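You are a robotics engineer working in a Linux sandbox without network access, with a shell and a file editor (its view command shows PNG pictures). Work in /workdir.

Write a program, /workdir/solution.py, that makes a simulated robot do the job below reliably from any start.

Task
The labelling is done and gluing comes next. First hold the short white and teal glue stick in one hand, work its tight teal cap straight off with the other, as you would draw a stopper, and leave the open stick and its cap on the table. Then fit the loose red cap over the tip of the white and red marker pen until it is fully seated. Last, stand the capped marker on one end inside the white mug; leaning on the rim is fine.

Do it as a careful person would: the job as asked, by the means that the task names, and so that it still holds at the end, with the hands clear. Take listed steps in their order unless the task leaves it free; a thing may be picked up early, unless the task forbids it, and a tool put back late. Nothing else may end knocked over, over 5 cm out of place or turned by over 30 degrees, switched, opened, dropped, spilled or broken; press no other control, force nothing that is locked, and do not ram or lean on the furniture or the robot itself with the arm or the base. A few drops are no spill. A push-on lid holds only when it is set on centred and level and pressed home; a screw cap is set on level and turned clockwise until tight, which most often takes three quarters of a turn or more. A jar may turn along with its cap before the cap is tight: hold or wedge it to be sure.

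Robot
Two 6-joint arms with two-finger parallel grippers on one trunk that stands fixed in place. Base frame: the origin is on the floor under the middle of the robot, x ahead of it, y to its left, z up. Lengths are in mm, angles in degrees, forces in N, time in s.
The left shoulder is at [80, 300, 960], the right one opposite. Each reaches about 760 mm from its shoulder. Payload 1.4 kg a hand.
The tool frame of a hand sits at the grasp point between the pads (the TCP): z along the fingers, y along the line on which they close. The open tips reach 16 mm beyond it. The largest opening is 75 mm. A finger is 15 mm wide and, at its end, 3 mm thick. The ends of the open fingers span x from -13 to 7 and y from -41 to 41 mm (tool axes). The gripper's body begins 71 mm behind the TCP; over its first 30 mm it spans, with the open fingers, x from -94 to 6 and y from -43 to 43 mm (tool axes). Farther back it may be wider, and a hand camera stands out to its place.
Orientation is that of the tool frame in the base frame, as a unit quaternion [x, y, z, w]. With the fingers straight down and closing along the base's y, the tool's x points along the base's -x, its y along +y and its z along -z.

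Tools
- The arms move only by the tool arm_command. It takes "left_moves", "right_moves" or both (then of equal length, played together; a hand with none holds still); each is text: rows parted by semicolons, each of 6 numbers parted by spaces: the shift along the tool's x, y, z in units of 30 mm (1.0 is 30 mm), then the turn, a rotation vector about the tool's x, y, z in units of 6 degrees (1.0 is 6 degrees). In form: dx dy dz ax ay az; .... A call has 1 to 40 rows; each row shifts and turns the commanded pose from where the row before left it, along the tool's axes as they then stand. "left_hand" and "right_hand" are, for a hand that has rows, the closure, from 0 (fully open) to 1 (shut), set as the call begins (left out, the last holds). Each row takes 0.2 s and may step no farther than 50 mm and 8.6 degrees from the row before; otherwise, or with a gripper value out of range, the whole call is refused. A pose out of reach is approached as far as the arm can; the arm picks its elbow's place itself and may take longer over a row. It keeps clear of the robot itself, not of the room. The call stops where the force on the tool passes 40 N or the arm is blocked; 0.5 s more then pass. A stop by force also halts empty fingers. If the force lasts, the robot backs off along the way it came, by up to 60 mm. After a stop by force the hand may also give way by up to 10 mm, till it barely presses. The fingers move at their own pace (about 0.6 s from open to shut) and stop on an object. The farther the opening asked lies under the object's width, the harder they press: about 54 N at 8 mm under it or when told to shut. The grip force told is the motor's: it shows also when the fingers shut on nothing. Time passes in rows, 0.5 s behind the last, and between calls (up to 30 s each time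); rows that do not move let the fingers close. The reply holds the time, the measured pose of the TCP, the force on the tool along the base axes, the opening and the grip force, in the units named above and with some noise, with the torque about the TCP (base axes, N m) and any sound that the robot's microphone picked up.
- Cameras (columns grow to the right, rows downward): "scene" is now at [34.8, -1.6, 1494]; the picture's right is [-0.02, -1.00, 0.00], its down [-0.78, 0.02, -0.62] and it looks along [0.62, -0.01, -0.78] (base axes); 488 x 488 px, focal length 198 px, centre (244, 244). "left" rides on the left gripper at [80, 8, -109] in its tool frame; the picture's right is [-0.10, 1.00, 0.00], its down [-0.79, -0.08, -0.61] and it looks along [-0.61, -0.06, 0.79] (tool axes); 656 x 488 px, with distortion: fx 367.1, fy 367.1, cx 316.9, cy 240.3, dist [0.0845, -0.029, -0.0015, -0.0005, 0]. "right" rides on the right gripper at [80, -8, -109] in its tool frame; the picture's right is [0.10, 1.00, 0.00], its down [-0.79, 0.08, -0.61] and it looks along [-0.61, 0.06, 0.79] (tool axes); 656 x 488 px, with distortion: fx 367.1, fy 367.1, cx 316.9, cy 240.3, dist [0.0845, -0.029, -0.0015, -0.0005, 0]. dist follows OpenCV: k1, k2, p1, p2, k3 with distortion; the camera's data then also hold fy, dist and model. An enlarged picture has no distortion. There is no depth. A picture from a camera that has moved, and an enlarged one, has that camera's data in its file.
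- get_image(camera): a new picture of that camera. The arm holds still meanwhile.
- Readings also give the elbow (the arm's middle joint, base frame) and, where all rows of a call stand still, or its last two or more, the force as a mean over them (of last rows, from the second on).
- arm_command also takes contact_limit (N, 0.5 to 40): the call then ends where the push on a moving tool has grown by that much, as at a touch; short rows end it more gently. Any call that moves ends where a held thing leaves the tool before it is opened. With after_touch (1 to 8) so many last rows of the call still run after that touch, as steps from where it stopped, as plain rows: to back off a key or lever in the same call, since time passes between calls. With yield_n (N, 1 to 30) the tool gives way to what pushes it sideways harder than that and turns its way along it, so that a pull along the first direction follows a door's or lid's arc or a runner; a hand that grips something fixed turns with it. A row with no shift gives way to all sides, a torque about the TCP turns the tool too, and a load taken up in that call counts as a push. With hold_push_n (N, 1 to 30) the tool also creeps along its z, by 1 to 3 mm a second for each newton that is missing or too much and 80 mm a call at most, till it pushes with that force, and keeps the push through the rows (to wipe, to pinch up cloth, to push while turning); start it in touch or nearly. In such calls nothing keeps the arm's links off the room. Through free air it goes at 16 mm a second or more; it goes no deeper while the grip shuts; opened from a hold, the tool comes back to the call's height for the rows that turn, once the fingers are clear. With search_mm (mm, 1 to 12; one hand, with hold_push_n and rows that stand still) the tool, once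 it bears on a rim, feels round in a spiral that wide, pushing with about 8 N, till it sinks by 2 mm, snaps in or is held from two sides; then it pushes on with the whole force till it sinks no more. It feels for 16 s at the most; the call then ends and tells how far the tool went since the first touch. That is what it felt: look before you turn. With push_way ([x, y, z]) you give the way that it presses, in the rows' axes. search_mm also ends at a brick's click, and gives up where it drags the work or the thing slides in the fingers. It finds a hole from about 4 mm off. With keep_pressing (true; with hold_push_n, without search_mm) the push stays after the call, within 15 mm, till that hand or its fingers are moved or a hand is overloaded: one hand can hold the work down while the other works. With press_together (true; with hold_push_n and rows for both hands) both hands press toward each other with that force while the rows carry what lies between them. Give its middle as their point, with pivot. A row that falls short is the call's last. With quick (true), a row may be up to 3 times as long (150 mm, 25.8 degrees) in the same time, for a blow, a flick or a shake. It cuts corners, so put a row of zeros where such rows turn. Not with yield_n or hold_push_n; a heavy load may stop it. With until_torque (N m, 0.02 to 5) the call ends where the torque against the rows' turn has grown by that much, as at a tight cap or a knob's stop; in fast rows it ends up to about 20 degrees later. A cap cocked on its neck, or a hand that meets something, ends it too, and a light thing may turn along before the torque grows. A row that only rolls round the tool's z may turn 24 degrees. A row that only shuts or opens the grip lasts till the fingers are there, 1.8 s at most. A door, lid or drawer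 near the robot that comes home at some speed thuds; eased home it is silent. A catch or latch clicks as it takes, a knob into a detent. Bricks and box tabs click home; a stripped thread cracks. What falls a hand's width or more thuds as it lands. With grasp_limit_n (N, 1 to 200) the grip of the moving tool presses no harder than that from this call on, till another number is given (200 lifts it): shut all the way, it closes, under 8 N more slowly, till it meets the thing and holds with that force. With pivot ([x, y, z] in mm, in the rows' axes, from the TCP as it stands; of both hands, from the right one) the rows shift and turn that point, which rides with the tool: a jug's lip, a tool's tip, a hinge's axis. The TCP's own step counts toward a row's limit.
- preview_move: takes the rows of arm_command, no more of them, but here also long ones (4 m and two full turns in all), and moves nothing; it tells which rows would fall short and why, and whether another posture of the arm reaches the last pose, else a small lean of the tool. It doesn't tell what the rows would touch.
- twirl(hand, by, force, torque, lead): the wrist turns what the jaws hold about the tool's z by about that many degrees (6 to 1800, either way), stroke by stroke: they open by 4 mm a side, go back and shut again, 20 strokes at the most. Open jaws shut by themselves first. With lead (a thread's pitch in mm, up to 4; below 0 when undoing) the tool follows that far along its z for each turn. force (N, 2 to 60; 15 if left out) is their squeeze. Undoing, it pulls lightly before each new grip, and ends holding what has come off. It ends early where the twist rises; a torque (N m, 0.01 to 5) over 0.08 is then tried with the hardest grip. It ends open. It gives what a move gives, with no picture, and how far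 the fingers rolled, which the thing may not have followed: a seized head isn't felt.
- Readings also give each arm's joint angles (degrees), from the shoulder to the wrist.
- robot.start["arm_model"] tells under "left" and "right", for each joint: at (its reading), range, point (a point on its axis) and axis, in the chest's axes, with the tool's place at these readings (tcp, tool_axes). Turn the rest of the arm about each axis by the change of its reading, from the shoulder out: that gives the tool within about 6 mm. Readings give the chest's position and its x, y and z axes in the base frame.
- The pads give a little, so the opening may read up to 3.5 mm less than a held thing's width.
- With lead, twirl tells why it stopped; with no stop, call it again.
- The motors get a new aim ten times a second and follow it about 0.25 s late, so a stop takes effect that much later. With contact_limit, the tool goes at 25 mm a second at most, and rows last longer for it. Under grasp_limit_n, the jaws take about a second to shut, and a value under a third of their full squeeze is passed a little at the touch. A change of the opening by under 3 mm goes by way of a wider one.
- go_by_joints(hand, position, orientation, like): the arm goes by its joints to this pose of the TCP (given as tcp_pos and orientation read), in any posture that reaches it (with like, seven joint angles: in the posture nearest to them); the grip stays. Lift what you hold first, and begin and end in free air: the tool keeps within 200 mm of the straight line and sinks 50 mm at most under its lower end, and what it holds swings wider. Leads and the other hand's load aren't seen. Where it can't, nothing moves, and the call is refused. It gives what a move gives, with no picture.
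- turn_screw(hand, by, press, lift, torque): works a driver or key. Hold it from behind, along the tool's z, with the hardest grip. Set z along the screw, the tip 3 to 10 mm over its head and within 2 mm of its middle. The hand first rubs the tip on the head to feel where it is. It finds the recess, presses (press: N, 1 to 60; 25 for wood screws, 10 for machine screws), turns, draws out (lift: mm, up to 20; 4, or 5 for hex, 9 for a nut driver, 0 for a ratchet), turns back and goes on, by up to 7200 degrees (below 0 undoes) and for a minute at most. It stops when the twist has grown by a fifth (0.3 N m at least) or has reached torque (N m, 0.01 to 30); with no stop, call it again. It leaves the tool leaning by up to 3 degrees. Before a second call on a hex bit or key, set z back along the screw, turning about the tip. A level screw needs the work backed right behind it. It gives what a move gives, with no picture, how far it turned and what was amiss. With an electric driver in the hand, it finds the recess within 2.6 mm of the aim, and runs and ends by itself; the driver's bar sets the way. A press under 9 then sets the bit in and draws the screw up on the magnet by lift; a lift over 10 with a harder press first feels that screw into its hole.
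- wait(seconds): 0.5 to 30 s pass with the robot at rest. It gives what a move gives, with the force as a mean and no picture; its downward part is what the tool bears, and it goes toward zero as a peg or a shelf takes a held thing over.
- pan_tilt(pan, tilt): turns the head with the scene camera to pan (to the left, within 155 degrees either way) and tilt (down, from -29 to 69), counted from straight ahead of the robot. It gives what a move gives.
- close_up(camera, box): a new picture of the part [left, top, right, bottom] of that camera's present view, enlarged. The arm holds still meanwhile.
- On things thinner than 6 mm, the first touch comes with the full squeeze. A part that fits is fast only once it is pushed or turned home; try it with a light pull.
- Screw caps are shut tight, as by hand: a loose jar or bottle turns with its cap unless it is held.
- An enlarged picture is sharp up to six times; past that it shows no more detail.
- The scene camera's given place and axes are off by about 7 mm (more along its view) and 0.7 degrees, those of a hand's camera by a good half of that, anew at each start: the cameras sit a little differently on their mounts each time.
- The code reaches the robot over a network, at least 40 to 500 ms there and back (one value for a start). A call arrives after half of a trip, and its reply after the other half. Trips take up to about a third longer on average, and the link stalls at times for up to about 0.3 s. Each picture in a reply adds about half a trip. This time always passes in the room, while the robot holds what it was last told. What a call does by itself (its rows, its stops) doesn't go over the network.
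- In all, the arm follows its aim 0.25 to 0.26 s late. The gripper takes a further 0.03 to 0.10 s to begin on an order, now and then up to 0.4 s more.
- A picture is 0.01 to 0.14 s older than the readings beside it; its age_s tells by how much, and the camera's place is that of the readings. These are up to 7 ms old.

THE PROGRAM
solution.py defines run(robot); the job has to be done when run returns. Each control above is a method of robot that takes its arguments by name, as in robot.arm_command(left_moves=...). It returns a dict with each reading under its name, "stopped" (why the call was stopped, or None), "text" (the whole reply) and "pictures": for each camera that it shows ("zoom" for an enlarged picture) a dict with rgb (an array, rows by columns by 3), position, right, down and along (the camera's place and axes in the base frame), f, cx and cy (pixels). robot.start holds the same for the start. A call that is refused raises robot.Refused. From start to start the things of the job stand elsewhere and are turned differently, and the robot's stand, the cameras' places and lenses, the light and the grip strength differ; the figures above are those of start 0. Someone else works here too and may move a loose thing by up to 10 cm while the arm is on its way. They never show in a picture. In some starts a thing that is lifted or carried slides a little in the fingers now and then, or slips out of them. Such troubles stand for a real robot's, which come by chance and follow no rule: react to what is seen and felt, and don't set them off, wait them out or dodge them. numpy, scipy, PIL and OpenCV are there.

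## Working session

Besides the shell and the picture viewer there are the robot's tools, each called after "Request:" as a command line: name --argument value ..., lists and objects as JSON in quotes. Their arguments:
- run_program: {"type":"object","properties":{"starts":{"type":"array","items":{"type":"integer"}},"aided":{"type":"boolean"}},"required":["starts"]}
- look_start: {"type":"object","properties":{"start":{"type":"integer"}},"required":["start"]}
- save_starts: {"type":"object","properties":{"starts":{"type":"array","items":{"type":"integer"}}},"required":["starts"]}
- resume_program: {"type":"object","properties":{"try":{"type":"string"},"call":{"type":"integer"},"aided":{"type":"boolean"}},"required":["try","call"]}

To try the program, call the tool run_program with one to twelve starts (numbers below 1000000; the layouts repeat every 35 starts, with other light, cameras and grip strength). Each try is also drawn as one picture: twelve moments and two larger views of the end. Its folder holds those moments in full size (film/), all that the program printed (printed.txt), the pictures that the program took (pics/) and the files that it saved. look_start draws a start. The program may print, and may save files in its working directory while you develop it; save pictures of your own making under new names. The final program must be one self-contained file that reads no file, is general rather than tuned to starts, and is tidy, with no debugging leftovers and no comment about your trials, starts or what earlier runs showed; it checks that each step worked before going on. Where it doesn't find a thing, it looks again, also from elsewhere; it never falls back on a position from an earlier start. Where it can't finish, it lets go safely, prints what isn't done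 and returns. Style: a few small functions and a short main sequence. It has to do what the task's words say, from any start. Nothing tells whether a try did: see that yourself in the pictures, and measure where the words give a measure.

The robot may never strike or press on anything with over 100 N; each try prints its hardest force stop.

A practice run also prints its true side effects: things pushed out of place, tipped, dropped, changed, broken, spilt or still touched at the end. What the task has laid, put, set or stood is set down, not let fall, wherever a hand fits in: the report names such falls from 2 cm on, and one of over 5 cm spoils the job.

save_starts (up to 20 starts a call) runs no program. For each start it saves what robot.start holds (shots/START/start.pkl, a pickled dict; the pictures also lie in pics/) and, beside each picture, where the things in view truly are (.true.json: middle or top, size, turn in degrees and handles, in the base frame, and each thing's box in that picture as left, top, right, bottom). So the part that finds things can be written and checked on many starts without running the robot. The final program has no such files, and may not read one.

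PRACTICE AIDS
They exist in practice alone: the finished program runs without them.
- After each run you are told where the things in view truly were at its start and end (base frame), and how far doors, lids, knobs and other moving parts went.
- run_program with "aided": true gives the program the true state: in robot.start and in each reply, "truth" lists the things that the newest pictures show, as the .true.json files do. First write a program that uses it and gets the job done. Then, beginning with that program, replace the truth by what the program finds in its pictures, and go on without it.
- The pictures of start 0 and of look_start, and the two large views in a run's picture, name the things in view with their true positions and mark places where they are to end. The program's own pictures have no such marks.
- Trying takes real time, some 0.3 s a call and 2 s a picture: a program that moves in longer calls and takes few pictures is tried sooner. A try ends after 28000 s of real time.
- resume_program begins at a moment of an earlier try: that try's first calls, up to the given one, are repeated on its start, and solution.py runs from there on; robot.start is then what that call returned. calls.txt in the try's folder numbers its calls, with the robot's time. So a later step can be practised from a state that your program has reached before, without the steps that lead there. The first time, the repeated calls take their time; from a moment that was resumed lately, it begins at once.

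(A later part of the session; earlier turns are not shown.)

Request:
run_program --starts '[112,115,119,122,123,124,125,126,127,128,129,130]'

```text
start 112: the program ran to its end; ended at 420 s after 332 calls; force stops 0; side effects: none; picture: runs/033_start112/film.png
truly, at the start (base frame, mm): glue stick middle [530.0, -91.0, 760.0], turned 0.0 degrees; marker pen middle [531.0, 53.0, 758.0], turned 0.0 degrees; mug middle [748.0, -15.0, 797.0], turned -103.0 degrees; glue stick cap middle [530.0, -124.0, 760.0], turned 0.0 degrees; rechargeable cell middle [679.0, 360.0, 760.0], turned -90.0 degrees; rechargeable cell middle [713.0, 360.0, 760.0], turned 90.0 degrees; marker pen cap middle [610.0, 40.0, 771.0], turned -90.0 degrees; obstacle block middle [710.0, -152.0, 795.0], turned 0.0 degrees; cell tray middle [730.0, 360.0, 755.0], turned -90.0 degrees; left robot wheel middle [671.0, -544.0, 779.0], turned to -0.0 degrees (shut 0.0, open 360.0); wheeled robot middle [690.0, -597.0, 814.0], turned -140.0 degrees
truly, at the end (base frame, mm): glue stick middle [478.0, 22.0, 761.0], turned 1.0 degrees; marker pen middle [738.0, 7.0, 824.0], turned -103.0 degrees; mug middle [747.0, -16.0, 797.0], turned -104.0 degrees; rechargeable cell middle [679.0, 360.0, 760.0], turned -90.0 degrees; left robot wheel middle [671.0, -544.0, 779.0], turned to -0.0 degrees (shut 0.0, open 360.0); rechargeable cell middle [713.0, 360.0, 760.0], turned 90.0 degrees; glue stick cap middle [546.0, -109.0, 760.0], turned -4.0 degrees; cell tray middle [730.0, 360.0, 755.0], turned -90.0 degrees; wheeled robot middle [690.0, -597.0, 814.0], turned -140.0 degrees; rechargeable cell middle [747.0, 360.0, 760.0], turned -90.0 degrees; robot power switch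 middle [706.0, -607.0, 846.0], slid to 7.0 (shut 0.0, open 7.0); obstacle block middle [710.0, -152.0, 795.0], turned 0.0 degrees; rechargeable cell middle [781.0, 360.0, 760.0], turned 90.0 degrees; scale middle [755.0, 565.0, 759.0], turned -90.0 degrees
truly, parts that move: left robot wheel turns from 0 (shut) to 360 (open) degrees: -0 at the start, -0 to -0 on the way, -0 at the end; scale tare button slides from 0 (shut) to 2 (open) mm: -0 at the start, -0 to -0 on the way, -0 at the end; right robot wheel turns from 0 (shut) to 360 (open) degrees: -0 at the start, -0 to -0 on the way, -0 at the end; robot power switch slides from 0 (shut) to 7 (open) mm: 7 at the start, 7 to 7 on the way, 7 at the end
[332] Done.

start 115: the program ran to its end; ended at 418 s after 286 calls; force stops 0; side effects: none; picture: runs/033_start115/film.png
truly, at the start (base frame, mm): glue stick middle [480.0, -91.0, 760.0], turned 0.0 degrees; marker pen middle [481.0, 53.0, 758.0], turned 0.0 degrees; mug middle [694.0, 144.0, 797.0], turned 164.0 degrees; glue stick cap middle [480.0, -124.0, 760.0], turned 0.0 degrees; rechargeable cell middle [629.0, 360.0, 760.0], turned -90.0 degrees; rechargeable cell middle [663.0, 360.0, 760.0], turned 90.0 degrees; obstacle block middle [660.0, -152.0, 795.0], turned 0.0 degrees; cell tray middle [680.0, 360.0, 755.0], turned -90.0 degrees; marker pen cap middle [560.0, 40.0, 771.0], turned -90.0 degrees; scale tare button middle [619.0, 510.0, 769.0], slid to -0.0 (shut 0.0, open 2.0); rechargeable cell middle [697.0, 360.0, 760.0], turned -90.0 degrees; left robot wheel middle [621.0, -544.0, 779.0], turned to -0.0 degrees (shut 0.0, open 360.0); rechargeable cell middle [731.0, 360.0, 760.0], turned 90.0 degrees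; wheeled robot middle [640.0, -597.0, 814.0], turned -140.0 degrees; scale middle [705.0, 565.0, 759.0], turned -90.0 degrees
truly, at the end (base frame, mm): glue stick middle [425.0, 61.0, 761.0], turned -178.0 degrees; marker pen middle [715.0, 77.0, 824.0], turned -90.0 degrees; mug middle [708.0, 73.0, 797.0], turned 170.0 degrees; rechargeable cell middle [629.0, 360.0, 760.0], turned -90.0 degrees; left robot wheel middle [621.0, -544.0, 779.0], turned to -0.0 degrees (shut 0.0, open 360.0); rechargeable cell middle [663.0, 360.0, 760.0], turned 90.0 degrees; cell tray middle [680.0, 360.0, 755.0], turned -90.0 degrees; wheeled robot middle [640.0, -597.0, 814.0], turned -140.0 degrees; rechargeable cell middle [697.0, 360.0, 760.0], turned -90.0 degrees; rechargeable cell middle [731.0, 360.0, 760.0], turned 90.0 degrees; glue stick cap middle [505.0, -97.0, 760.0], turned -2.0 degrees; obstacle block middle [660.0, -152.0, 795.0], turned 0.0 degrees; scale middle [705.0, 565.0, 759.0], turned -90.0 degrees
truly, parts that move: scale tare button slides from 0 (shut) to 2 (open) mm: -0 at the start, -0 to -0 on the way, -0 at the end; left robot wheel turns from 0 (shut) to 360 (open) degrees: -0 at the start, -0 to -0 on the way, -0 at the end; test button slides from 0 (shut) to 2 (open) mm: -0 at the start, -0 to -0 on the way, -0 at the end; right charger bay spring contact slides from 0 (shut) to 4 (open) mm: -0 at the start, -0 to -0 on the way, -0 at the end
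[131] Trouble: the red cap is not where it was
[286] Done.

start 119: the program ran to its end; ended at 520 s after 287 calls; force stops 0; side effects: mug was pushed out of place; picture: runs/033_start119/film.png
truly, at the start (base frame, mm): glue stick middle [430.0, 9.0, 760.0], turned 0.0 degrees; marker pen middle [431.0, 153.0, 758.0], turned 0.0 degrees; mug middle [621.0, 103.0, 797.0], turned 113.0 degrees; left robot wheel middle [571.0, -444.0, 779.0], turned to -0.0 degrees (shut 0.0, open 360.0); wheeled robot middle [590.0, -497.0, 814.0], turned -140.0 degrees; glue stick cap middle [430.0, -24.0, 760.0], turned 0.0 degrees; obstacle block middle [610.0, -52.0, 795.0], turned 0.0 degrees; marker pen cap middle [510.0, 140.0, 771.0], turned -90.0 degrees
truly, at the end (base frame, mm): glue stick middle [364.0, 88.0, 761.0], turned 2.0 degrees; marker pen middle [580.0, 100.0, 830.0], turned -59.0 degrees; mug middle [537.0, 105.0, 797.0], turned 168.0 degrees; left robot wheel middle [571.0, -444.0, 779.0], turned to -0.0 degrees (shut 0.0, open 360.0); wheeled robot middle [590.0, -497.0, 814.0], turned -140.0 degrees; rechargeable cell middle [579.0, 460.0, 760.0], turned -90.0 degrees; rechargeable cell middle [613.0, 460.0, 760.0], turned 90.0 degrees; cell tray middle [630.0, 460.0, 755.0], turned -90.0 degrees; rechargeable cell middle [647.0, 460.0, 760.0], turned -90.0 degrees; rechargeable cell middle [681.0, 460.0, 760.0], turned 90.0 degrees; marker pen cap middle [575.0, 103.0, 779.0], turned 160.0 degrees; scale middle [655.0, 665.0, 759.0], turned -90.0 degrees; glue stick cap middle [482.0, -35.0, 760.0], turned 0.0 degrees; obstacle block middle [610.0, -52.0, 795.0], turned 0.0 degrees; cell tester middle [818.0, 445.0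, 764.0], turned -84.0 degrees
truly, parts that move: left robot wheel turns from 0 (shut) to 360 (open) degrees: -0 at the start, -0 to -0 on the way, -0 at the end; cell tester bay spring contact slides from 0 (shut) to 4 (open) mm: -0 at the start, -0 to -0 on the way, -0 at the end; test button slides from 0 (shut) to 2 (open) mm: -0 at the start, -0 to -0 on the way, -0 at the end; scale tare button slides from 0 (shut) to 2 (open) mm: -0 at the start, -0 to -0 on the way, -0 at the end; trackpad slides from 0 (shut) to 1 (open) mm: -0 at the start, -0 to -0 on the way, -0 at the end
[252] Trouble: the marker does not go down into the mug
[287] Done.

start 122: the program ran to its end; ended at 782 s after 742 calls; force stops 0; side effects: none; picture: runs/033_start122/film.png
truly, at the start (base frame, mm): glue stick middle [430.0, -41.0, 760.0], turned 0.0 degrees; marker pen middle [431.0, 103.0, 758.0], turned 0.0 degrees; mug middle [724.0, 164.0, 797.0], turned -91.0 degrees; glue stick cap middle [430.0, -74.0, 760.0], turned 0.0 degrees; left robot wheel middle [571.0, -494.0, 779.0], turned to -0.0 degrees (shut 0.0, open 360.0); obstacle block middle [610.0, -102.0, 795.0], turned 0.0 degrees; wheeled robot middle [590.0, -547.0, 814.0], turned -140.0 degrees; marker pen cap middle [510.0, 90.0, 771.0], turned -90.0 degrees
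truly, at the end (base frame, mm): glue stick middle [380.0, 57.0, 760.0], turned 1.0 degrees; marker pen middle [346.0, 122.0, 758.0], turned 2.0 degrees; mug middle [724.0, 164.0, 797.0], turned -91.0 degrees; marker pen cap middle [416.0, -119.0, 771.0], turned -102.0 degrees; glue stick cap middle [442.0, -64.0, 760.0], turned 2.0 degrees; obstacle block middle [610.0, -102.0, 795.0], turned 0.0 degrees; rechargeable cell middle [579.0, 410.0, 760.0], turned -90.0 degrees; rechargeable cell middle [613.0, 410.0, 760.0], turned 90.0 degrees; cell tray middle [630.0, 410.0, 755.0], turned -90.0 degrees; scale tare button middle [569.0, 560.0, 769.0], slid to -0.0 (shut 0.0, open 2.0); rechargeable cell middle [647.0, 410.0, 760.0], turned -90.0 degrees; rechargeable cell middle [681.0, 410.0, 760.0], turned 90.0 degrees; scale middle [655.0, 615.0, 759.0], turned -90.0 degrees; blue usb stick middle [749.0, -86.0, 754.0], turned -174.0 degrees; test button middle [801.0, 381.0, 768.0], slid to -0.0 (shut 0.0, open 2.0); left robot wheel middle [571.0, -494.0, 779.0], turned to -0.0 degrees (shut 0.0, open 360.0)
truly, parts that move: left robot wheel turns from 0 (shut) to 360 (open) degrees: -0 at the start, -0 to -0 on the way, -0 at the end; scale tare button slides from 0 (shut) to 2 (open) mm: -0 at the start, -0 to -0 on the way, -0 at the end; test button slides from 0 (shut) to 2 (open) mm: -0 at the start, -0 to -0 on the way, -0 at the end; cell tester bay spring contact slides from 0 (shut) to 4 (open) mm: -0 at the start, -0 to -0 on the way, -0 at the end
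[142] Trouble: the marker is not where it was
[224] Trouble: a move ended early: stopped in row 3 (right hand): the arm was blocked; the commanded pose is now the measured one
[516] Trouble: the cap does not go over the marker's neck
[623] Trouble: a move ended early: stopped in row 3 (right hand): the arm was blocked (forearm on something outside); the commanded pose is now the measured one
[693] Trouble: a move ended early: stopped in row 8 (right hand): the arm was blocked (forearm on something outside); the commanded pose is now the measured one
[697] Trouble: a move ended early: stopped in row 3 (right hand): the arm was blocked; the commanded pose is now the measured one
[742] Not done: cap the marker; stand the marker in the mug

start 123: the program ran to its end; ended at 406 s after 256 calls; force stops 0; side effects: none; picture: runs/033_start123/film.png
truly, at the start (base frame, mm): glue stick middle [480.0, -41.0, 760.0], turned 0.0 degrees; marker pen middle [481.0, 103.0, 758.0], turned 0.0 degrees; mug middle [678.0, 77.0, 797.0], turned 80.0 degrees; glue stick cap middle [480.0, -74.0, 760.0], turned 0.0 degrees; marker pen cap middle [560.0, 90.0, 771.0], turned -90.0 degrees; left robot wheel middle [621.0, -494.0, 779.0], turned to -0.0 degrees (shut 0.0, open 360.0); cell tray middle [680.0, 410.0, 755.0], turned -90.0 degrees; obstacle block middle [660.0, -102.0, 795.0], turned 0.0 degrees; wheeled robot middle [640.0, -547.0, 814.0], turned -140.0 degrees; scale tare button middle [619.0, 560.0, 769.0], slid to -0.0 (shut 0.0, open 2.0); rechargeable cell middle [731.0, 410.0, 760.0], turned 90.0 degrees
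truly, at the end (base frame, mm): glue stick middle [419.0, 54.0, 761.0], turned -5.0 degrees; marker pen middle [696.0, 54.0, 830.0], turned -102.0 degrees; mug middle [678.0, 77.0, 797.0], turned 80.0 degrees; rechargeable cell middle [629.0, 410.0, 760.0], turned -90.0 degrees; left robot wheel middle [621.0, -494.0, 779.0], turned to -0.0 degrees (shut 0.0, open 360.0); rechargeable cell middle [663.0, 410.0, 760.0], turned 90.0 degrees; wheeled robot middle [640.0, -547.0, 814.0], turned -140.0 degrees; cell tray middle [680.0, 410.0, 755.0], turned -90.0 degrees; rechargeable cell middle [697.0, 410.0, 760.0], turned -90.0 degrees; rechargeable cell middle [731.0, 410.0, 760.0], turned 90.0 degrees; obstacle block middle [660.0, -102.0, 795.0], turned 0.0 degrees; glue stick cap middle [487.0, -36.0, 760.0], turned 0.0 degrees; scale middle [705.0, 615.0, 759.0], turned -90.0 degrees; marker pen cap middle [696.0, 54.0, 778.0], turned 159.0 degrees
truly, parts that move: left robot wheel turns from 0 (shut) to 360 (open) degrees: -0 at the start, -0 to -0 on the way, -0 at the end; scale tare button slides from 0 (shut) to 2 (open) mm: -0 at the start, -0 to -0 on the way, -0 at the end; test button slides from 0 (shut) to 2 (open) mm: -0 at the start, -0 to -0 on the way, -0 at the end
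[256] Done.

start 124: the program ran to its end; ended at 510 s after 299 calls; force stops 0; side effects: none; picture: runs/033_start124/film.png
truly, at the start (base frame, mm): glue stick middle [430.0, -41.0, 760.0], turned 0.0 degrees; marker pen middle [431.0, 103.0, 758.0], turned 0.0 degrees; mug middle [777.0, 167.0, 797.0], turned 61.0 degrees; glue stick cap middle [430.0, -74.0, 760.0], turned 0.0 degrees; marker pen cap middle [510.0, 90.0, 771.0], turned -90.0 degrees; rechargeable cell middle [613.0, 410.0, 760.0], turned 90.0 degrees; left robot wheel middle [571.0, -494.0, 779.0], turned to -0.0 degrees (shut 0.0, open 360.0); cell tray middle [630.0, 410.0, 755.0], turned -90.0 degrees; rechargeable cell middle [647.0, 410.0, 760.0], turned -90.0 degrees; obstacle block middle [610.0, -102.0, 795.0], turned 0.0 degrees; wheeled robot middle [590.0, -547.0, 814.0], turned -140.0 degrees; rechargeable cell middle [681.0, 410.0, 760.0], turned 90.0 degrees; scale tare button middle [569.0, 560.0, 769.0], slid to -0.0 (shut 0.0, open 2.0); scale middle [655.0, 615.0, 759.0], turned -90.0 degrees; blue usb stick middle [749.0, -86.0, 754.0], turned -174.0 degrees; cell tester middle [818.0, 395.0, 764.0], turned -84.0 degrees
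truly, at the end (base frame, mm): glue stick middle [342.0, 80.0, 760.0], turned 0.0 degrees; marker pen middle [752.0, 156.0, 825.0], turned -93.0 degrees; mug middle [776.0, 166.0, 797.0], turned 59.0 degrees; rechargeable cell middle [579.0, 410.0, 760.0], turned -90.0 degrees; left robot wheel middle [571.0, -494.0, 779.0], turned to -0.0 degrees (shut 0.0, open 360.0); rechargeable cell middle [613.0, 410.0, 760.0], turned 90.0 degrees; wheeled robot middle [590.0, -547.0, 814.0], turned -140.0 degrees; cell tray middle [630.0, 410.0, 755.0], turned -90.0 degrees; rechargeable cell middle [647.0, 410.0, 760.0], turned -90.0 degrees; rechargeable cell middle [681.0, 410.0, 760.0], turned 90.0 degrees; scale middle [655.0, 615.0, 759.0], turned -90.0 degrees; obstacle block middle [610.0, -102.0, 795.0], turned 0.0 degrees; glue stick cap middle [424.0, -62.0, 760.0], turned -1.0 degrees; cell tester middle [818.0, 395.0, 764.0], turned -84.0 degrees; marker pen cap middle [775.0, 150.0, 779.0], turned 176.0 degrees
truly, parts that move: left robot wheel turns from 0 (shut) to 360 (open) degrees: -0 at the start, -0 to -0 on the way, -0 at the end; scale tare button slides from 0 (shut) to 2 (open) mm: -0 at the start, -0 to -0 on the way, -0 at the end; test button slides from 0 (shut) to 2 (open) mm: -0 at the start, -0 to -0 on the way, -0 at the end; cell tester bay spring contact slides from 0 (shut) to 4 (open) mm: -0 at the start, -0 to -0 on the way, -0 at the end; servo arm turns from -95 (shut) to 95 (open) degrees: 0 at the start, 0 to 0 on the way, 0 at the end; servo tester switch slides from 0 (shut) to 9 (open) mm: 0 at the start, 0 to 0 on the way, 0 at the end
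[258] Trouble: the marker does not go down into the mug
[299] Done.

start 125: the program ran to its end; ended at 554 s after 417 calls; force stops 0; side effects: none; picture: runs/033_start125/film.png
truly, at the start (base frame, mm): glue stick middle [380.0, -141.0, 760.0], turned 0.0 degrees; marker pen middle [381.0, 3.0, 758.0], turned 0.0 degrees; mug middle [709.0, -11.0, 797.0], turned 75.0 degrees; glue stick cap middle [380.0, -174.0, 760.0], turned 0.0 degrees; rechargeable cell middle [529.0, 310.0, 760.0], turned -90.0 degrees; rechargeable cell middle [563.0, 310.0, 760.0], turned 90.0 degrees; obstacle block middle [560.0, -202.0, 795.0], turned 0.0 degrees; cell tray middle [580.0, 310.0, 755.0], turned -90.0 degrees; scale tare button middle [519.0, 460.0, 769.0], slid to -0.0 (shut 0.0, open 2.0); rechargeable cell middle [597.0, 310.0, 760.0], turned -90.0 degrees; rechargeable cell middle [631.0, 310.0, 760.0], turned 90.0 degrees; marker pen cap middle [460.0, -10.0, 771.0], turned -90.0 degrees; scale middle [605.0, 515.0, 759.0], turned -90.0 degrees; left robot wheel middle [521.0, -594.0, 779.0], turned to -0.0 degrees (shut 0.0, open 360.0); blue usb stick middle [699.0, -186.0, 754.0], turned -174.0 degrees; test button middle [751.0, 281.0, 768.0], slid to -0.0 (shut 0.0, open 2.0)
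truly, at the end (base frame, mm): glue stick middle [538.0, 24.0, 761.0], turned 0.0 degrees; marker pen middle [685.0, -19.0, 828.0], turned -109.0 degrees; mug middle [707.0, -13.0, 797.0], turned 69.0 degrees; rechargeable cell middle [529.0, 310.0, 760.0], turned -90.0 degrees; rechargeable cell middle [563.0, 310.0, 760.0], turned 90.0 degrees; cell tray middle [580.0, 310.0, 755.0], turned -90.0 degrees; rechargeable cell middle [597.0, 310.0, 760.0], turned -90.0 degrees; rechargeable cell middle [631.0, 310.0, 760.0], turned 90.0 degrees; scale middle [605.0, 515.0, 759.0], turned -90.0 degrees; left robot wheel middle [521.0, -594.0, 779.0], turned to -0.0 degrees (shut 0.0, open 360.0); glue stick cap middle [360.0, -159.0, 760.0], turned 0.0 degrees; obstacle block middle [592.0, -171.0, 795.0], turned -23.0 degrees; wheeled robot middle [540.0, -647.0, 814.0], turned -140.0 degrees; blue usb stick middle [699.0, -186.0, 754.0], turned -174.0 degrees; cell tester middle [768.0, 295.0, 764.0], turned -84.0 degrees; cross screwdriver middle [815.0, 425.0, 765.0], turned -10.0 degrees
truly, parts that move: scale tare button slides from 0 (shut) to 2 (open) mm: -0 at the start, -0 to -0 on the way, -0 at the end; left robot wheel turns from 0 (shut) to 360 (open) degrees: -0 at the start, -0 to -0 on the way, -0 at the end; test button slides from 0 (shut) to 2 (open) mm: -0 at the start, -0 to -0 on the way, -0 at the end; robot power switch slides from 0 (shut) to 7 (open) mm: 7 at the start, 7 to 7 on the way, 7 at the end; cell tester bay spring contact slides from 0 (shut) to 4 (open) mm: -0 at the start, -0 to -0 on the way, -0 at the end; right charger bay spring contact slides from 0 (shut) to 4 (open) mm: -0 at the start, -0 to -0 on the way, -0 at the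 end; left charger bay spring contact slides from 0 (shut) to 4 (open) mm: -0 at the start, -0 to -0 on the way, -0 at the end
[417] Done.

start 126: the program ran to its end; ended at 412 s after 292 calls; force stops 0; side effects: none; picture: runs/033_start126/film.png
truly, at the start (base frame, mm): glue stick middle [430.0, -41.0, 760.0], turned 0.0 degrees; marker pen middle [431.0, 103.0, 758.0], turned 0.0 degrees; mug middle [649.0, 162.0, 797.0], turned -137.0 degrees; glue stick cap middle [430.0, -74.0, 760.0], turned 0.0 degrees; marker pen cap middle [510.0, 90.0, 771.0], turned -90.0 degrees; left robot wheel middle [571.0, -494.0, 779.0], turned to -0.0 degrees (shut 0.0, open 360.0); cell tray middle [630.0, 410.0, 755.0], turned -90.0 degrees; rechargeable cell middle [647.0, 410.0, 760.0], turned -90.0 degrees; obstacle block middle [610.0, -102.0, 795.0], turned 0.0 degrees; wheeled robot middle [590.0, -547.0, 814.0], turned -140.0 degrees; rechargeable cell middle [681.0, 410.0, 760.0], turned 90.0 degrees; scale tare button middle [569.0, 560.0, 769.0], slid to -0.0 (shut 0.0, open 2.0); robot power switch middle [606.0, -557.0, 846.0], slid to 7.0 (shut 0.0, open 7.0); scale middle [655.0, 615.0, 759.0], turned -90.0 degrees; blue usb stick middle [749.0, -86.0, 754.0], turned -174.0 degrees; cell tester middle [818.0, 395.0, 764.0], turned -84.0 degrees
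truly, at the end (base frame, mm): glue stick middle [382.0, 66.0, 761.0], turned 0.0 degrees; marker pen middle [684.0, 176.0, 830.0], turned -66.0 degrees; mug middle [649.0, 162.0, 797.0], turned -137.0 degrees; rechargeable cell middle [579.0, 410.0, 760.0], turned -90.0 degrees; left robot wheel middle [571.0, -494.0, 779.0], turned to -0.0 degrees (shut 0.0, open 360.0); rechargeable cell middle [613.0, 410.0, 760.0], turned 90.0 degrees; wheeled robot middle [590.0, -547.0, 814.0], turned -140.0 degrees; cell tray middle [630.0, 410.0, 755.0], turned -90.0 degrees; marker pen cap middle [684.0, 176.0, 778.0], turned 167.0 degrees; scale middle [655.0, 615.0, 759.0], turned -90.0 degrees; obstacle block middle [610.0, -102.0, 795.0], turned 0.0 degrees; glue stick cap middle [446.0, -59.0, 760.0], turned -4.0 degrees; test button middle [801.0, 381.0, 768.0], slid to -0.0 (shut 0.0, open 2.0); cell tester middle [818.0, 395.0, 764.0], turned -84.0 degrees
truly, parts that move: left robot wheel turns from 0 (shut) to 360 (open) degrees: -0 at the start, -0 to -0 on the way, -0 at the end; scale tare button slides from 0 (shut) to 2 (open) mm: -0 at the start, -0 to -0 on the way, -0 at the end; robot power switch slides from 0 (shut) to 7 (open) mm: 7 at the start, 7 to 7 on the way, 7 at the end; test button slides from 0 (shut) to 2 (open) mm: -0 at the start, -0 to -0 on the way, -0 at the end; cell tester bay spring contact slides from 0 (shut) to 4 (open) mm: -0 at the start, -0 to -0 on the way, -0 at the end; right charger bay spring contact slides from 0 (shut) to 4 (open) mm: -0 at the start, -0 to -0 on the way, -0 at the end; left charger bay spring contact slides from 0 (shut) to 4 (open) mm: -0 at the start, -0 to -0 on the way, -0 at the end
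[292] Done.

start 127: the program ran to its end; ended at 403 s after 244 calls; force stops 0; side effects: none; picture: runs/033_start127/film.png
truly, at the start (base frame, mm): glue stick middle [380.0, -91.0, 760.0], turned 0.0 degrees; marker pen middle [381.0, 53.0, 758.0], turned 0.0 degrees; mug middle [611.0, 76.0, 797.0], turned -88.0 degrees; glue stick cap middle [380.0, -124.0, 760.0], turned 0.0 degrees; obstacle block middle [560.0, -152.0, 795.0], turned 0.0 degrees; left robot wheel middle [521.0, -544.0, 779.0], turned to -0.0 degrees (shut 0.0, open 360.0); wheeled robot middle [540.0, -597.0, 814.0], turned -140.0 degrees; marker pen cap middle [460.0, 40.0, 771.0], turned -90.0 degrees; blue usb stick middle [699.0, -136.0, 754.0], turned -174.0 degrees; red usb stick middle [759.0, -131.0, 754.0], turned -174.0 degrees
truly, at the end (base frame, mm): glue stick middle [329.0, 77.0, 761.0], turned 178.0 degrees; marker pen middle [624.0, 89.0, 830.0], turned -101.0 degrees; mug middle [611.0, 76.0, 797.0], turned -88.0 degrees; rechargeable cell middle [529.0, 360.0, 760.0], turned -90.0 degrees; rechargeable cell middle [563.0, 360.0, 760.0], turned 90.0 degrees; cell tray middle [580.0, 360.0, 755.0], turned -90.0 degrees; rechargeable cell middle [597.0, 360.0, 760.0], turned -90.0 degrees; left robot wheel middle [521.0, -544.0, 779.0], turned to -0.0 degrees (shut 0.0, open 360.0); rechargeable cell middle [631.0, 360.0, 760.0], turned 90.0 degrees; wheeled robot middle [540.0, -597.0, 814.0], turned -140.0 degrees; scale middle [605.0, 565.0, 759.0], turned -90.0 degrees; obstacle block middle [560.0, -152.0, 795.0], turned 0.0 degrees; glue stick cap middle [382.0, -98.0, 760.0], turned 2.0 degrees; cell tester middle [768.0,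 345.0, 764.0], turned -84.0 degrees; marker pen cap middle [624.0, 89.0, 778.0], turned 164.0 degrees; blue usb stick middle [699.0, -136.0, 754.0], turned -174.0 degrees
truly, parts that move: left robot wheel turns from 0 (shut) to 360 (open) degrees: -0 at the start, -0 to -0 on the way, -0 at the end; scale tare button slides from 0 (shut) to 2 (open) mm: -0 at the start, -0 to -0 on the way, -0 at the end; cell tester bay spring contact slides from 0 (shut) to 4 (open) mm: -0 at the start, -0 to -0 on the way, -0 at the end; test button slides from 0 (shut) to 2 (open) mm: -0 at the start, -0 to -0 on the way, -0 at the end; trackpad slides from 0 (shut) to 1 (open) mm: -0 at the start, -0 to -0 on the way, -0 at the end; right charger bay spring contact slides from 0 (shut) to 4 (open) mm: -0 at the start, -0 to -0 on the way, -0 at the end; left charger bay spring contact slides from 0 (shut) to 4 (open) mm: -0 at the start, -0 to -0 on the way, -0 at the end
[244] Done.

start 128: the program ran to its end; ended at 371 s after 259 calls; force stops 0; side effects: none; picture: runs/033_start128/film.png
truly, at the start (base frame, mm): glue stick middle [430.0, 9.0, 760.0], turned 0.0 degrees; marker pen middle [431.0, 153.0, 758.0], turned 0.0 degrees; mug middle [757.0, 157.0, 797.0], turned 9.0 degrees; marker pen cap middle [510.0, 140.0, 771.0], turned -90.0 degrees; left robot wheel middle [571.0, -444.0, 779.0], turned to -0.0 degrees (shut 0.0, open 360.0); rechargeable cell middle [579.0, 460.0, 760.0], turned -90.0 degrees; wheeled robot middle [590.0, -497.0, 814.0], turned -140.0 degrees; robot power switch middle [606.0, -507.0, 846.0], slid to 7.0 (shut 0.0, open 7.0); glue stick cap middle [430.0, -24.0, 760.0], turned 0.0 degrees; cell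 tray middle [630.0, 460.0, 755.0], turned -90.0 degrees; obstacle block middle [610.0, -52.0, 795.0], turned 0.0 degrees; wire offcut middle [671.0, 550.0, 751.0], turned -70.0 degrees
truly, at the end (base frame, mm): glue stick middle [364.0, 77.0, 760.0], turned -1.0 degrees; marker pen middle [756.0, 152.0, 830.0], turned -88.0 degrees; mug middle [756.0, 157.0, 797.0], turned 10.0 degrees; left robot wheel middle [571.0, -444.0, 779.0], turned to -0.0 degrees (shut 0.0, open 360.0); wheeled robot middle [590.0, -497.0, 814.0], turned -140.0 degrees; rechargeable cell middle [579.0, 460.0, 760.0], turned -90.0 degrees; rechargeable cell middle [613.0, 460.0, 760.0], turned 90.0 degrees; cell tray middle [630.0, 460.0, 755.0], turned -90.0 degrees; rechargeable cell middle [647.0, 460.0, 760.0], turned -90.0 degrees; rechargeable cell middle [681.0, 460.0, 760.0], turned 90.0 degrees; glue stick cap middle [427.0, -55.0, 761.0], turned 0.0 degrees; scale middle [655.0, 665.0, 759.0], turned -90.0 degrees; obstacle block middle [610.0, -52.0, 795.0], turned 0.0 degrees; cell tester middle [818.0, 445.0, 764.0], turned -84.0 degrees; marker pen cap middle [756.0, 152.0, 778.0], turned 174.0 degrees; trackpad middle [844.0, -496.0, 762.0], slid to -0.0 (shut 0.0, open 1.0)
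truly, parts that move: left robot wheel turns from 0 (shut) to 360 (open) degrees: -0 at the start, -0 to -0 on the way, -0 at the end; robot power switch slides from 0 (shut) to 7 (open) mm: 7 at the start, 7 to 7 on the way, 7 at the end; cell tester bay spring contact slides from 0 (shut) to 4 (open) mm: -0 at the start, -0 to -0 on the way, -0 at the end; test button slides from 0 (shut) to 2 (open) mm: -0 at the start, -0 to -0 on the way, -0 at the end; scale tare button slides from 0 (shut) to 2 (open) mm: -0 at the start, -0 to -0 on the way, -0 at the end; servo arm turns from -95 (shut) to 95 (open) degrees: 0 at the start, 0 to 0 on the way, 0 at the end; trackpad slides from 0 (shut) to 1 (open) mm: -0 at the start, -0 to -0 on the way, -0 at the end
[259] Done.

start 129: the program ran to its end; ended at 434 s after 298 calls; force stops 0; side effects: none; picture: runs/033_start129/film.png
truly, at the start (base frame, mm): glue stick middle [380.0, -41.0, 760.0], turned 0.0 degrees; marker pen middle [381.0, 103.0, 758.0], turned 0.0 degrees; mug middle [729.0, 100.0, 797.0], turned -25.0 degrees; rechargeable cell middle [529.0, 410.0, 760.0], turned -90.0 degrees; marker pen cap middle [460.0, 90.0, 771.0], turned -90.0 degrees; cell tray middle [580.0, 410.0, 755.0], turned -90.0 degrees; left robot wheel middle [521.0, -494.0, 779.0], turned to -0.0 degrees (shut 0.0, open 360.0); glue stick cap middle [380.0, -74.0, 760.0], turned 0.0 degrees; rechargeable cell middle [597.0, 410.0, 760.0], turned -90.0 degrees; obstacle block middle [560.0, -102.0, 795.0], turned 0.0 degrees; rechargeable cell middle [631.0, 410.0, 760.0], turned 90.0 degrees; wheeled robot middle [540.0, -547.0, 814.0], turned -140.0 degrees; scale tare button middle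 [519.0, 560.0, 769.0], slid to -0.0 (shut 0.0, open 2.0); blue usb stick middle [699.0, -86.0, 754.0], turned -174.0 degrees; scale middle [605.0, 615.0, 759.0], turned -90.0 degrees; cell tester middle [768.0, 395.0, 764.0], turned -84.0 degrees
truly, at the end (base frame, mm): glue stick middle [325.0, 79.0, 761.0], turned 1.0 degrees; marker pen middle [700.0, 116.0, 824.0], turned -115.0 degrees; mug middle [729.0, 101.0, 797.0], turned -24.0 degrees; rechargeable cell middle [529.0, 410.0, 760.0], turned -90.0 degrees; left robot wheel middle [521.0, -494.0, 779.0], turned to -0.0 degrees (shut 0.0, open 360.0); rechargeable cell middle [563.0, 410.0, 760.0], turned 90.0 degrees; cell tray middle [580.0, 410.0, 755.0], turned -90.0 degrees; wheeled robot middle [540.0, -547.0, 814.0], turned -140.0 degrees; rechargeable cell middle [597.0, 410.0, 760.0], turned -90.0 degrees; rechargeable cell middle [631.0, 410.0, 760.0], turned 90.0 degrees; scale middle [605.0, 615.0, 759.0], turned -90.0 degrees; obstacle block middle [560.0, -102.0, 795.0], turned 0.0 degrees; glue stick cap middle [389.0, -77.0, 761.0], turned -1.0 degrees; cell tester middle [768.0, 395.0, 764.0], turned -84.0 degrees; cross screwdriver middle [815.0, 525.0, 765.0], turned -10.0 degrees; trackpad middle [794.0, -546.0, 762.0], slid to -0.0 (shut 0.0, open 1.0)
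truly, parts that move: left robot wheel turns from 0 (shut) to 360 (open) degrees: -0 at the start, -0 to -0 on the way, -0 at the end; scale tare button slides from 0 (shut) to 2 (open) mm: -0 at the start, -0 to -0 on the way, -0 at the end; test button slides from 0 (shut) to 2 (open) mm: -0 at the start, -0 to -0 on the way, -0 at the end; cell tester bay spring contact slides from 0 (shut) to 4 (open) mm: -0 at the start, -0 to -0 on the way, -0 at the end; servo arm turns from -95 (shut) to 95 (open) degrees: 0 at the start, 0 to 0 on the way, 0 at the end; trackpad slides from 0 (shut) to 1 (open) mm: -0 at the start, -0 to -0 on the way, -0 at the end
[144] Trouble: the marker is not where it was
[298] Done.

start 130: the program ran to its end; ended at 341 s after 256 calls; force stops 0; side effects: none; picture: runs/033_start130/film.png
truly, at the start (base frame, mm): glue stick middle [480.0, -141.0, 760.0], turned 0.0 degrees; marker pen middle [481.0, 3.0, 758.0], turned 0.0 degrees; mug middle [739.0, -36.0, 797.0], turned -101.0 degrees; rechargeable cell middle [629.0, 310.0, 760.0], turned -90.0 degrees
truly, at the end (base frame, mm): glue stick middle [421.0, 60.0, 761.0], turned -2.0 degrees; marker pen middle [730.0, -13.0, 823.0], turned -68.0 degrees; mug middle [734.0, -37.0, 797.0], turned -107.0 degrees; rechargeable cell middle [629.0, 310.0, 760.0], turned -90.0 degrees; glue stick cap middle [483.0, -159.0, 760.0], turned -2.0 degrees; rechargeable cell middle [663.0, 310.0, 760.0], turned 90.0 degrees; cell tray middle [680.0, 310.0, 755.0], turned -90.0 degrees; rechargeable cell middle [697.0, 310.0, 760.0], turned -90.0 degrees; obstacle block middle [660.0, -202.0, 795.0], turned 0.0 degrees; scale middle [705.0, 515.0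, 759.0], turned -90.0 degrees; rechargeable cell middle [731.0, 310.0, 760.0], turned 90.0 degrees; wheeled robot middle [640.0, -647.0, 814.0], turned -140.0 degrees; blue usb stick middle [798.0, -186.0, 754.0], turned -174.0 degrees
truly, parts that move: left robot wheel turns from 0 (shut) to 360 (open) degrees: -0 at the start, -0 to -0 on the way, -0 at the end; scale tare button slides from 0 (shut) to 2 (open) mm: -0 at the start, -0 to -0 on the way, -0 at the end; test button slides from 0 (shut) to 2 (open) mm: -0 at the start, -0 to -0 on the way, -0 at the end
[256] Done.
```

```bash
cd /workdir && ls && wc -l src/*.py && cat src/a_geo.py && cat src/c_hand.py
```

```text
build.sh
dev
pics
runs
shots
solution.py
src
src_018
src_023
src_029
src_030
src_033
start0
v
  157 src/a_geo.py
  230 src/b_vis.py
  143 src/c_hand.py
  235 src/d_bench.py
  241 src/e_job.py
 1006 total
"""Open the glue stick, cap the marker and stand it in the mug.

The scene camera finds the things, the hand cameras guide each grasp, and every
step is checked before the next begins. Lengths are in mm, angles in degrees.
"""
from itertools import count, product
from typing import NamedTuple

import cv2
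import numpy as np
from numpy.linalg import norm
from scipy.spatial import cKDTree
from scipy.spatial.transform import Rotation
from scipy.stats import siegelslopes

X, Y, Z = np.eye(3)
CIRCLE = np.array([[np.cos(angle), np.sin(angle), 0] for angle in np.radians(range(0, 360, 10))])
TABLE = 750          # height of the table top
WORK_HEIGHT = 860    # where the two hands work together
TRAVEL_HEIGHT = 875  # clear of all that stands on the table
SPAN = 510           # an arm stretched farther than this reads forces that are not there
OPEN = 45            # finger gap for going round a thing
SLANT = 7            # angle at which the red cap meets the marker's neck
SHOULDER, NECK, NIB = 98.4, 117, 17  # where the marker's barrel and neck end, and the length of its nib
MUG_RADIUS, MUG_HEIGHT, MUG_DEPTH = 40.2, 95, 87
# Where the fingers point while both hands hold the same thing, so that the hand cameras pass each other.
LEFT_FACING, RIGHT_FACING = np.array([0.82, 0, -0.57]), np.array([-0.21, 0, -0.98])


class Shape(NamedTuple):
    """A round thing. Its place for the fingers and its parts (from, to, radius, coloured) count from one end."""
    name: str
    colour: str
    hand: str
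    hold: float
    parts: tuple


BARREL = ((0, 9, 8.16, True), (9, 98.4, 8.5, False))
MARKER = Shape("marker", "red", "left", 25, BARREL + ((98.4, NECK, 6.12, True), (NECK, NECK + NIB, 1.85, True)))
CAPPED_MARKER = Shape("capped marker", "red", "left", 25, BARREL + ((98.4, 140.4, 8.1, True),))
RED_CAP = Shape("red cap", "red", "right", 11, ((0, 42, 8.1, True),))
GLUE_CAP = Shape("glue cap", "teal", "right", 11, ((0, 27.8, 9.85, True),))
GLUE = Shape("glue stick", "teal", "right", 11, GLUE_CAP.parts + ((27.8, 79.4, 10.3, False), (79.4, 88, 9.85, True)))
OPEN_GLUE = Shape("open glue stick", "teal", "left", 25, ((0, 8.6, 9.85, True), (8.6, 60.2, 10.3, False),
                                                          (60.2, 72, 8.5, True), (72, 82, 7.5, False)))
CAPS = (RED_CAP, GLUE_CAP)

# Outline of an open finger as its own camera sees it (tool frame).
FINGER_OUTLINE = np.array([[4.9, 45.2, -11.2], [6.2, 39.85, 13.7], [4.5, 37.9, 15.4],
                           [-4.4, 37.4, 13.7], [-19.3, 37.6, -1.1]])
# Balls that cover a hand with half-open fingers and its camera: x, y, z, radius (tool frame).
HAND_BALLS = np.array([[-4, 26, 3, 12], [-4, -26, 3, 12], [-25, 25, -40, 25], [-25, -25, -40, 25],
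                       [-44, 0, -105, 55], [-44, 0, -170, 50], [80, 0, -115, 32]])


class Trouble(Exception):
    """A step did not work out."""


# ---------------------------------------------------------------- geometry

def unit(v):
    return v / (norm(v, axis=-1, keepdims=True) + 1e-12)


def across(v, axis):
    """The part of v that is square to a unit axis."""
    return v - axis * (v @ axis)


def turn(vector):
    return Rotation.from_rotvec(vector, degrees=True).as_matrix()


def turn_between(a, b):
    return Rotation.from_matrix(b @ a.T).as_rotvec(degrees=True)


class Pose(NamedTuple):
    p: np.ndarray
    R: np.ndarray

    def moved(self, shift, spin=(0, 0, 0), lever=0 * Z):
        """Shifted, and turned about the point at the end of `lever`."""
        return Pose(self.p + shift + lever - turn(spin) @ lever, turn(spin) @ self.R)

    def toward(self, other, share):
        return self.moved((other.p - self.p) * share, turn_between(self.R, other.R) * share)


class Rod(NamedTuple):
    """Where a round thing is: its held end and the direction to its other end."""
    shape: Shape
    end: np.ndarray
    axis: np.ndarray

    @property
    def length(self):
        return self.shape.parts[-1][1]

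    @property
    def radius(self):
        return self.shape.parts[0][2]

    @property
    def middle(self):
        return self.at(self.length / 2)

    @property
    def tip(self):
        return self.at(self.length)

    def at(self, distance):
        return self.end + self.axis * distance

    def moved(self, shift):
        return self._replace(end=self.end + shift)

    def reversed(self):
        return Rod(self.shape, self.tip, -self.axis)

    def in_tool(self, pose):
        return Rod(self.shape, (self.end - pose.p) @ pose.R, self.axis @ pose.R)

    def in_base(self, pose):
        return Rod(self.shape, pose.p + pose.R @ self.end, pose.R @ self.axis)


def tool_axes(axis, tilt, facing=-Z):
    """Tool axes for holding a rod: fingers along `facing`, then leant toward the rod's axis by `tilt`."""
    fingers = unit(across(facing, axis))
    return np.column_stack([axis, np.cross(fingers, axis), fingers]) @ turn(Y * tilt)


def posture(side, pose):
    """How an arm takes a pose: the span of its upper arm and forearm, and the angles of its last five joints."""
    wrist = pose.p - pose.R @ [44, 0, 166.3] - [60, 300 * side, 960]
    out = unit(across(wrist, Z))
    normal, fingers = np.cross(Z, out), pose.R[:, 2]
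    link = unit(across(fingers, normal))
    far, high = (wrist - 74 * link) @ out - 20, (wrist - 74 * link) @ Z
    bend = np.arccos(np.clip((far ** 2 + high ** 2 - 264 ** 2 - 252 ** 2) / (2 * 264 * 252), -1, 1))
    shoulder = np.degrees(np.arctan2(far, high) - np.arctan2(252 * np.sin(bend), 264 + 252 * np.cos(bend)))
    elbow = np.degrees(bend) + 13.75
    pitch = np.degrees(np.arctan2(link @ out, link @ Z)) % 360 - shoulder - elbow
    yaw = np.degrees(np.arcsin(fingers @ normal))
    roll = np.degrees(np.arccos(np.clip(np.cross(normal, link) @ pose.R[:, 0], -1, 1)))
    return np.hypot(far, high), shoulder, elbow, pitch, yaw, roll


def reach_margin(side, pose):
    """How far a pose lies inside an arm's joint ranges, in degrees; 2 mm of reach count as a degree."""
    span, shoulder, elbow, pitch, yaw, roll = posture(side, pose)
    return min((SPAN - span) / 2 - 3, 118 - shoulder, 165 - elbow, 82 - abs(pitch), 88 - abs(yaw), 118 - roll)


# ---------------------------------------------------------------- moving

class Hand:
    """One arm: its measured pose, the pose that it is told to hold (aim) and what it carries (load)."""

    def __init__(self, robot, name, side):
        self.robot, self.name, self.side = robot, name, side
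        self.heard = ""
        self.read(robot.wait(seconds=0.5))
        self.aim = self.pose
        self.mount = self.load = None

    def read(self, reply):
        self.pose = Pose(np.array(reply[self.name + "_tcp_pos"], float),
                         Rotation.from_quat(reply[self.name + "_orientation"]).as_matrix())
        self.gap = reply[self.name + "_finger_gap"]
        self.heard += str(reply.get("heard") or "")

    @property
    def held(self):
        return self.load.in_base(self.pose)

    def outward(self, point):
        return unit(across(point - [60, 300 * self.side, 0], Z))

    def placing(self, rod, facing=-Z):
        """The pose that brings the load to where this rod is, with the fingers toward `facing`."""
        R = tool_axes(rod.axis, 0, facing) @ tool_axes(self.load.axis, 0, Z).T
        return Pose(rod.end - R @ self.load.end, R)

    def look(self):
        self.read(self.robot.wait(seconds=0.5))
        view = View(self.robot.get_image(camera=self.name))
        p, R = self.pose
        if self.mount is None:
            self.mount = Pose((view.eye - p) @ R + camera_shift(view, self.pose), R.T @ view.axes)
        view.eye, view.axes = p + R @ self.mount.p, R @ self.mount.R
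        return view

    def check_load(self):
        """Make sure that the load is still there, and see how a long one has slid or swung in the fingers."""
        shape, end, axis = self.load
        if abs(self.gap - 2 * self.load.radius) > 4:
            raise Trouble(f"the {self.name} hand does not hold the {shape.name}")
        if shape not in CAPS:
            view = self.look()
            swung = [Rod(shape, turn(Y * angle) @ across(end, Y), turn(Y * angle) @ unit(across(axis, Y)))
                     for angle in (0, -12, 12, -24, 24)]
            rod = spot(view, *(rod.in_base(self.pose) for rod in swung), within=20)
            self.load = rod.in_tool(self.pose) if rod else self.load

    def grip(self, gap, force=200):
        self.read(self.robot.arm_command(**{self.name + "_moves": "; ".join(["0 0 0 0 0 0"] * 5),
                                            self.name + "_hand": 1 - gap / 75}, grasp_limit_n=force))

    def release(self):
        self.grip(min(self.gap + 5, OPEN))
        self.grip(OPEN)
        self.load = None

    def go(self, pose, step=30):
        too_far = max(posture(self.side, pose)[0] - SPAN, 0)
        move({self: pose.moved(-self.outward(pose.p) * too_far)}, step)

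    def nudge(self, pose):
        """Move by what is missing to a pose, keeping the lead that the soft joints need."""
        self.go(self.aim.moved(pose.p - self.pose.p, turn_between(self.pose.R, pose.R)), 10)

    def settle(self, pose, tries=3):
        for _ in range(tries):
            if norm(pose.p - self.pose.p) > 1.5 or norm(turn_between(self.pose.R, pose.R)) > 1.5:
                self.nudge(pose)

    def steer(self, point, shift, spin):
        """Shift a point that rides with the tool, and turn about it, creeping on until the sticky joints follow."""
        lever, goal = (point - self.pose.p) @ self.pose.R, Pose(point, self.pose.R).moved(shift, spin)
        for _ in range(15):
            point = self.pose.p + self.pose.R @ lever
            miss, twist = goal.p - point, turn_between(self.pose.R, goal.R)
            if norm(miss) < 0.7 and norm(twist) < 1.5:
                return
            self.go(self.aim.moved(np.clip(miss, -6, 6), twist * (norm(twist) > 1.2), self.aim.R @ lever))

    def lower(self, lag):
        """Lower the load until it rests on something, which shows when the arm falls behind by `lag`."""
        lags = []
        while not lags or lags[-1] < min(lags[-6:]) + lag:
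            if len(lags) > 20:
                raise Trouble(f"the {self.load.shape.name} met nothing to rest on")
            self.go(self.aim.moved(-Z * 4))
            lags.append(self.pose.p[2] - self.aim.p[2])
        self.go(self.aim.moved(Z * lag))


def play(paths):
    """Run one hand or both through lists of poses, in one call. Tells whether all were within reach."""
    moves = {}
    for hand, path in paths.items():
        rows = [np.r_[(b.p - a.p) @ a.R / 30, turn_between(a.R, b.R) @ a.R / 6]
                for a, b in zip([hand.aim] + path, path + path[-1:])]
        moves[hand.name + "_moves"] = "; ".join(" ".join(f"{value:.5f}" for value in row) for row in rows)
    reply = hand.robot.arm_command(**moves)
    reached = not any("out of reach" in key for key in reply)
    for hand, path in paths.items():
        hand.read(reply)
        hand.aim = path[-1] if reached and not reply["stopped"] else hand.pose
    for hand in paths:
        if hand.load and hand.gap < 5:
            lost, hand.load = hand.load, None
            raise Trouble(f"the {lost.shape.name} slipped out of the {hand.name} hand")
    if reply["stopped"]:
        raise Trouble(f"a move ended early: {reply['stopped']}")
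    return reached


def move(goals, step=30):
    """Take one hand or both straight to their goals, `step` mm a row. Tells whether they were within reach."""
    rows = max(max(norm(goal.p - hand.aim.p) / step, norm(turn_between(hand.aim.R, goal.R)) / 6)
               for hand, goal in goals.items())
    shares = np.linspace(0, 1, int(min(rows + 1.999, 40)))[1:]
    paths = {hand: [hand.aim.toward(goal, share) for share in shares] for hand, goal in goals.items()}
    return play(paths) if len(shares) else True


def raised(hand, pose):
    """A pose above this one in which the hand and its load clear all that stands on the table."""
    lowest = min(pose.p[2] - 20, hand.load.in_base(pose).tip[2] if hand.load else np.inf)
    up = Z * max(TRAVEL_HEIGHT - lowest, 0)
    options = [pose.moved(up - hand.outward(pose.p) * back) for back in (0, 20, 40, 60)]
    return max(options, key=lambda option: min(reach_margin(hand.side, option), 3))


def travel(goals):
    """Take one hand or both up, over and down to their goals. A wide turn goes by the middle of the wrist's range."""
    reached = move({hand: raised(hand, hand.aim) for hand in goals}, 20)
    for hand, goal in goals.items():
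        if reached and norm(turn_between(hand.aim.R, goal.R)) > 120:
            half_way = (hand.aim.p + goal.p) / 2
            move({hand: raised(hand, Pose(half_way, tool_axes(-hand.outward(half_way), 0)))})
    if not (reached and move({hand: raised(hand, goal) for hand, goal in goals.items()}) and move(goals, 20)):
        raise Trouble("a hand did not get to where it was sent")
```

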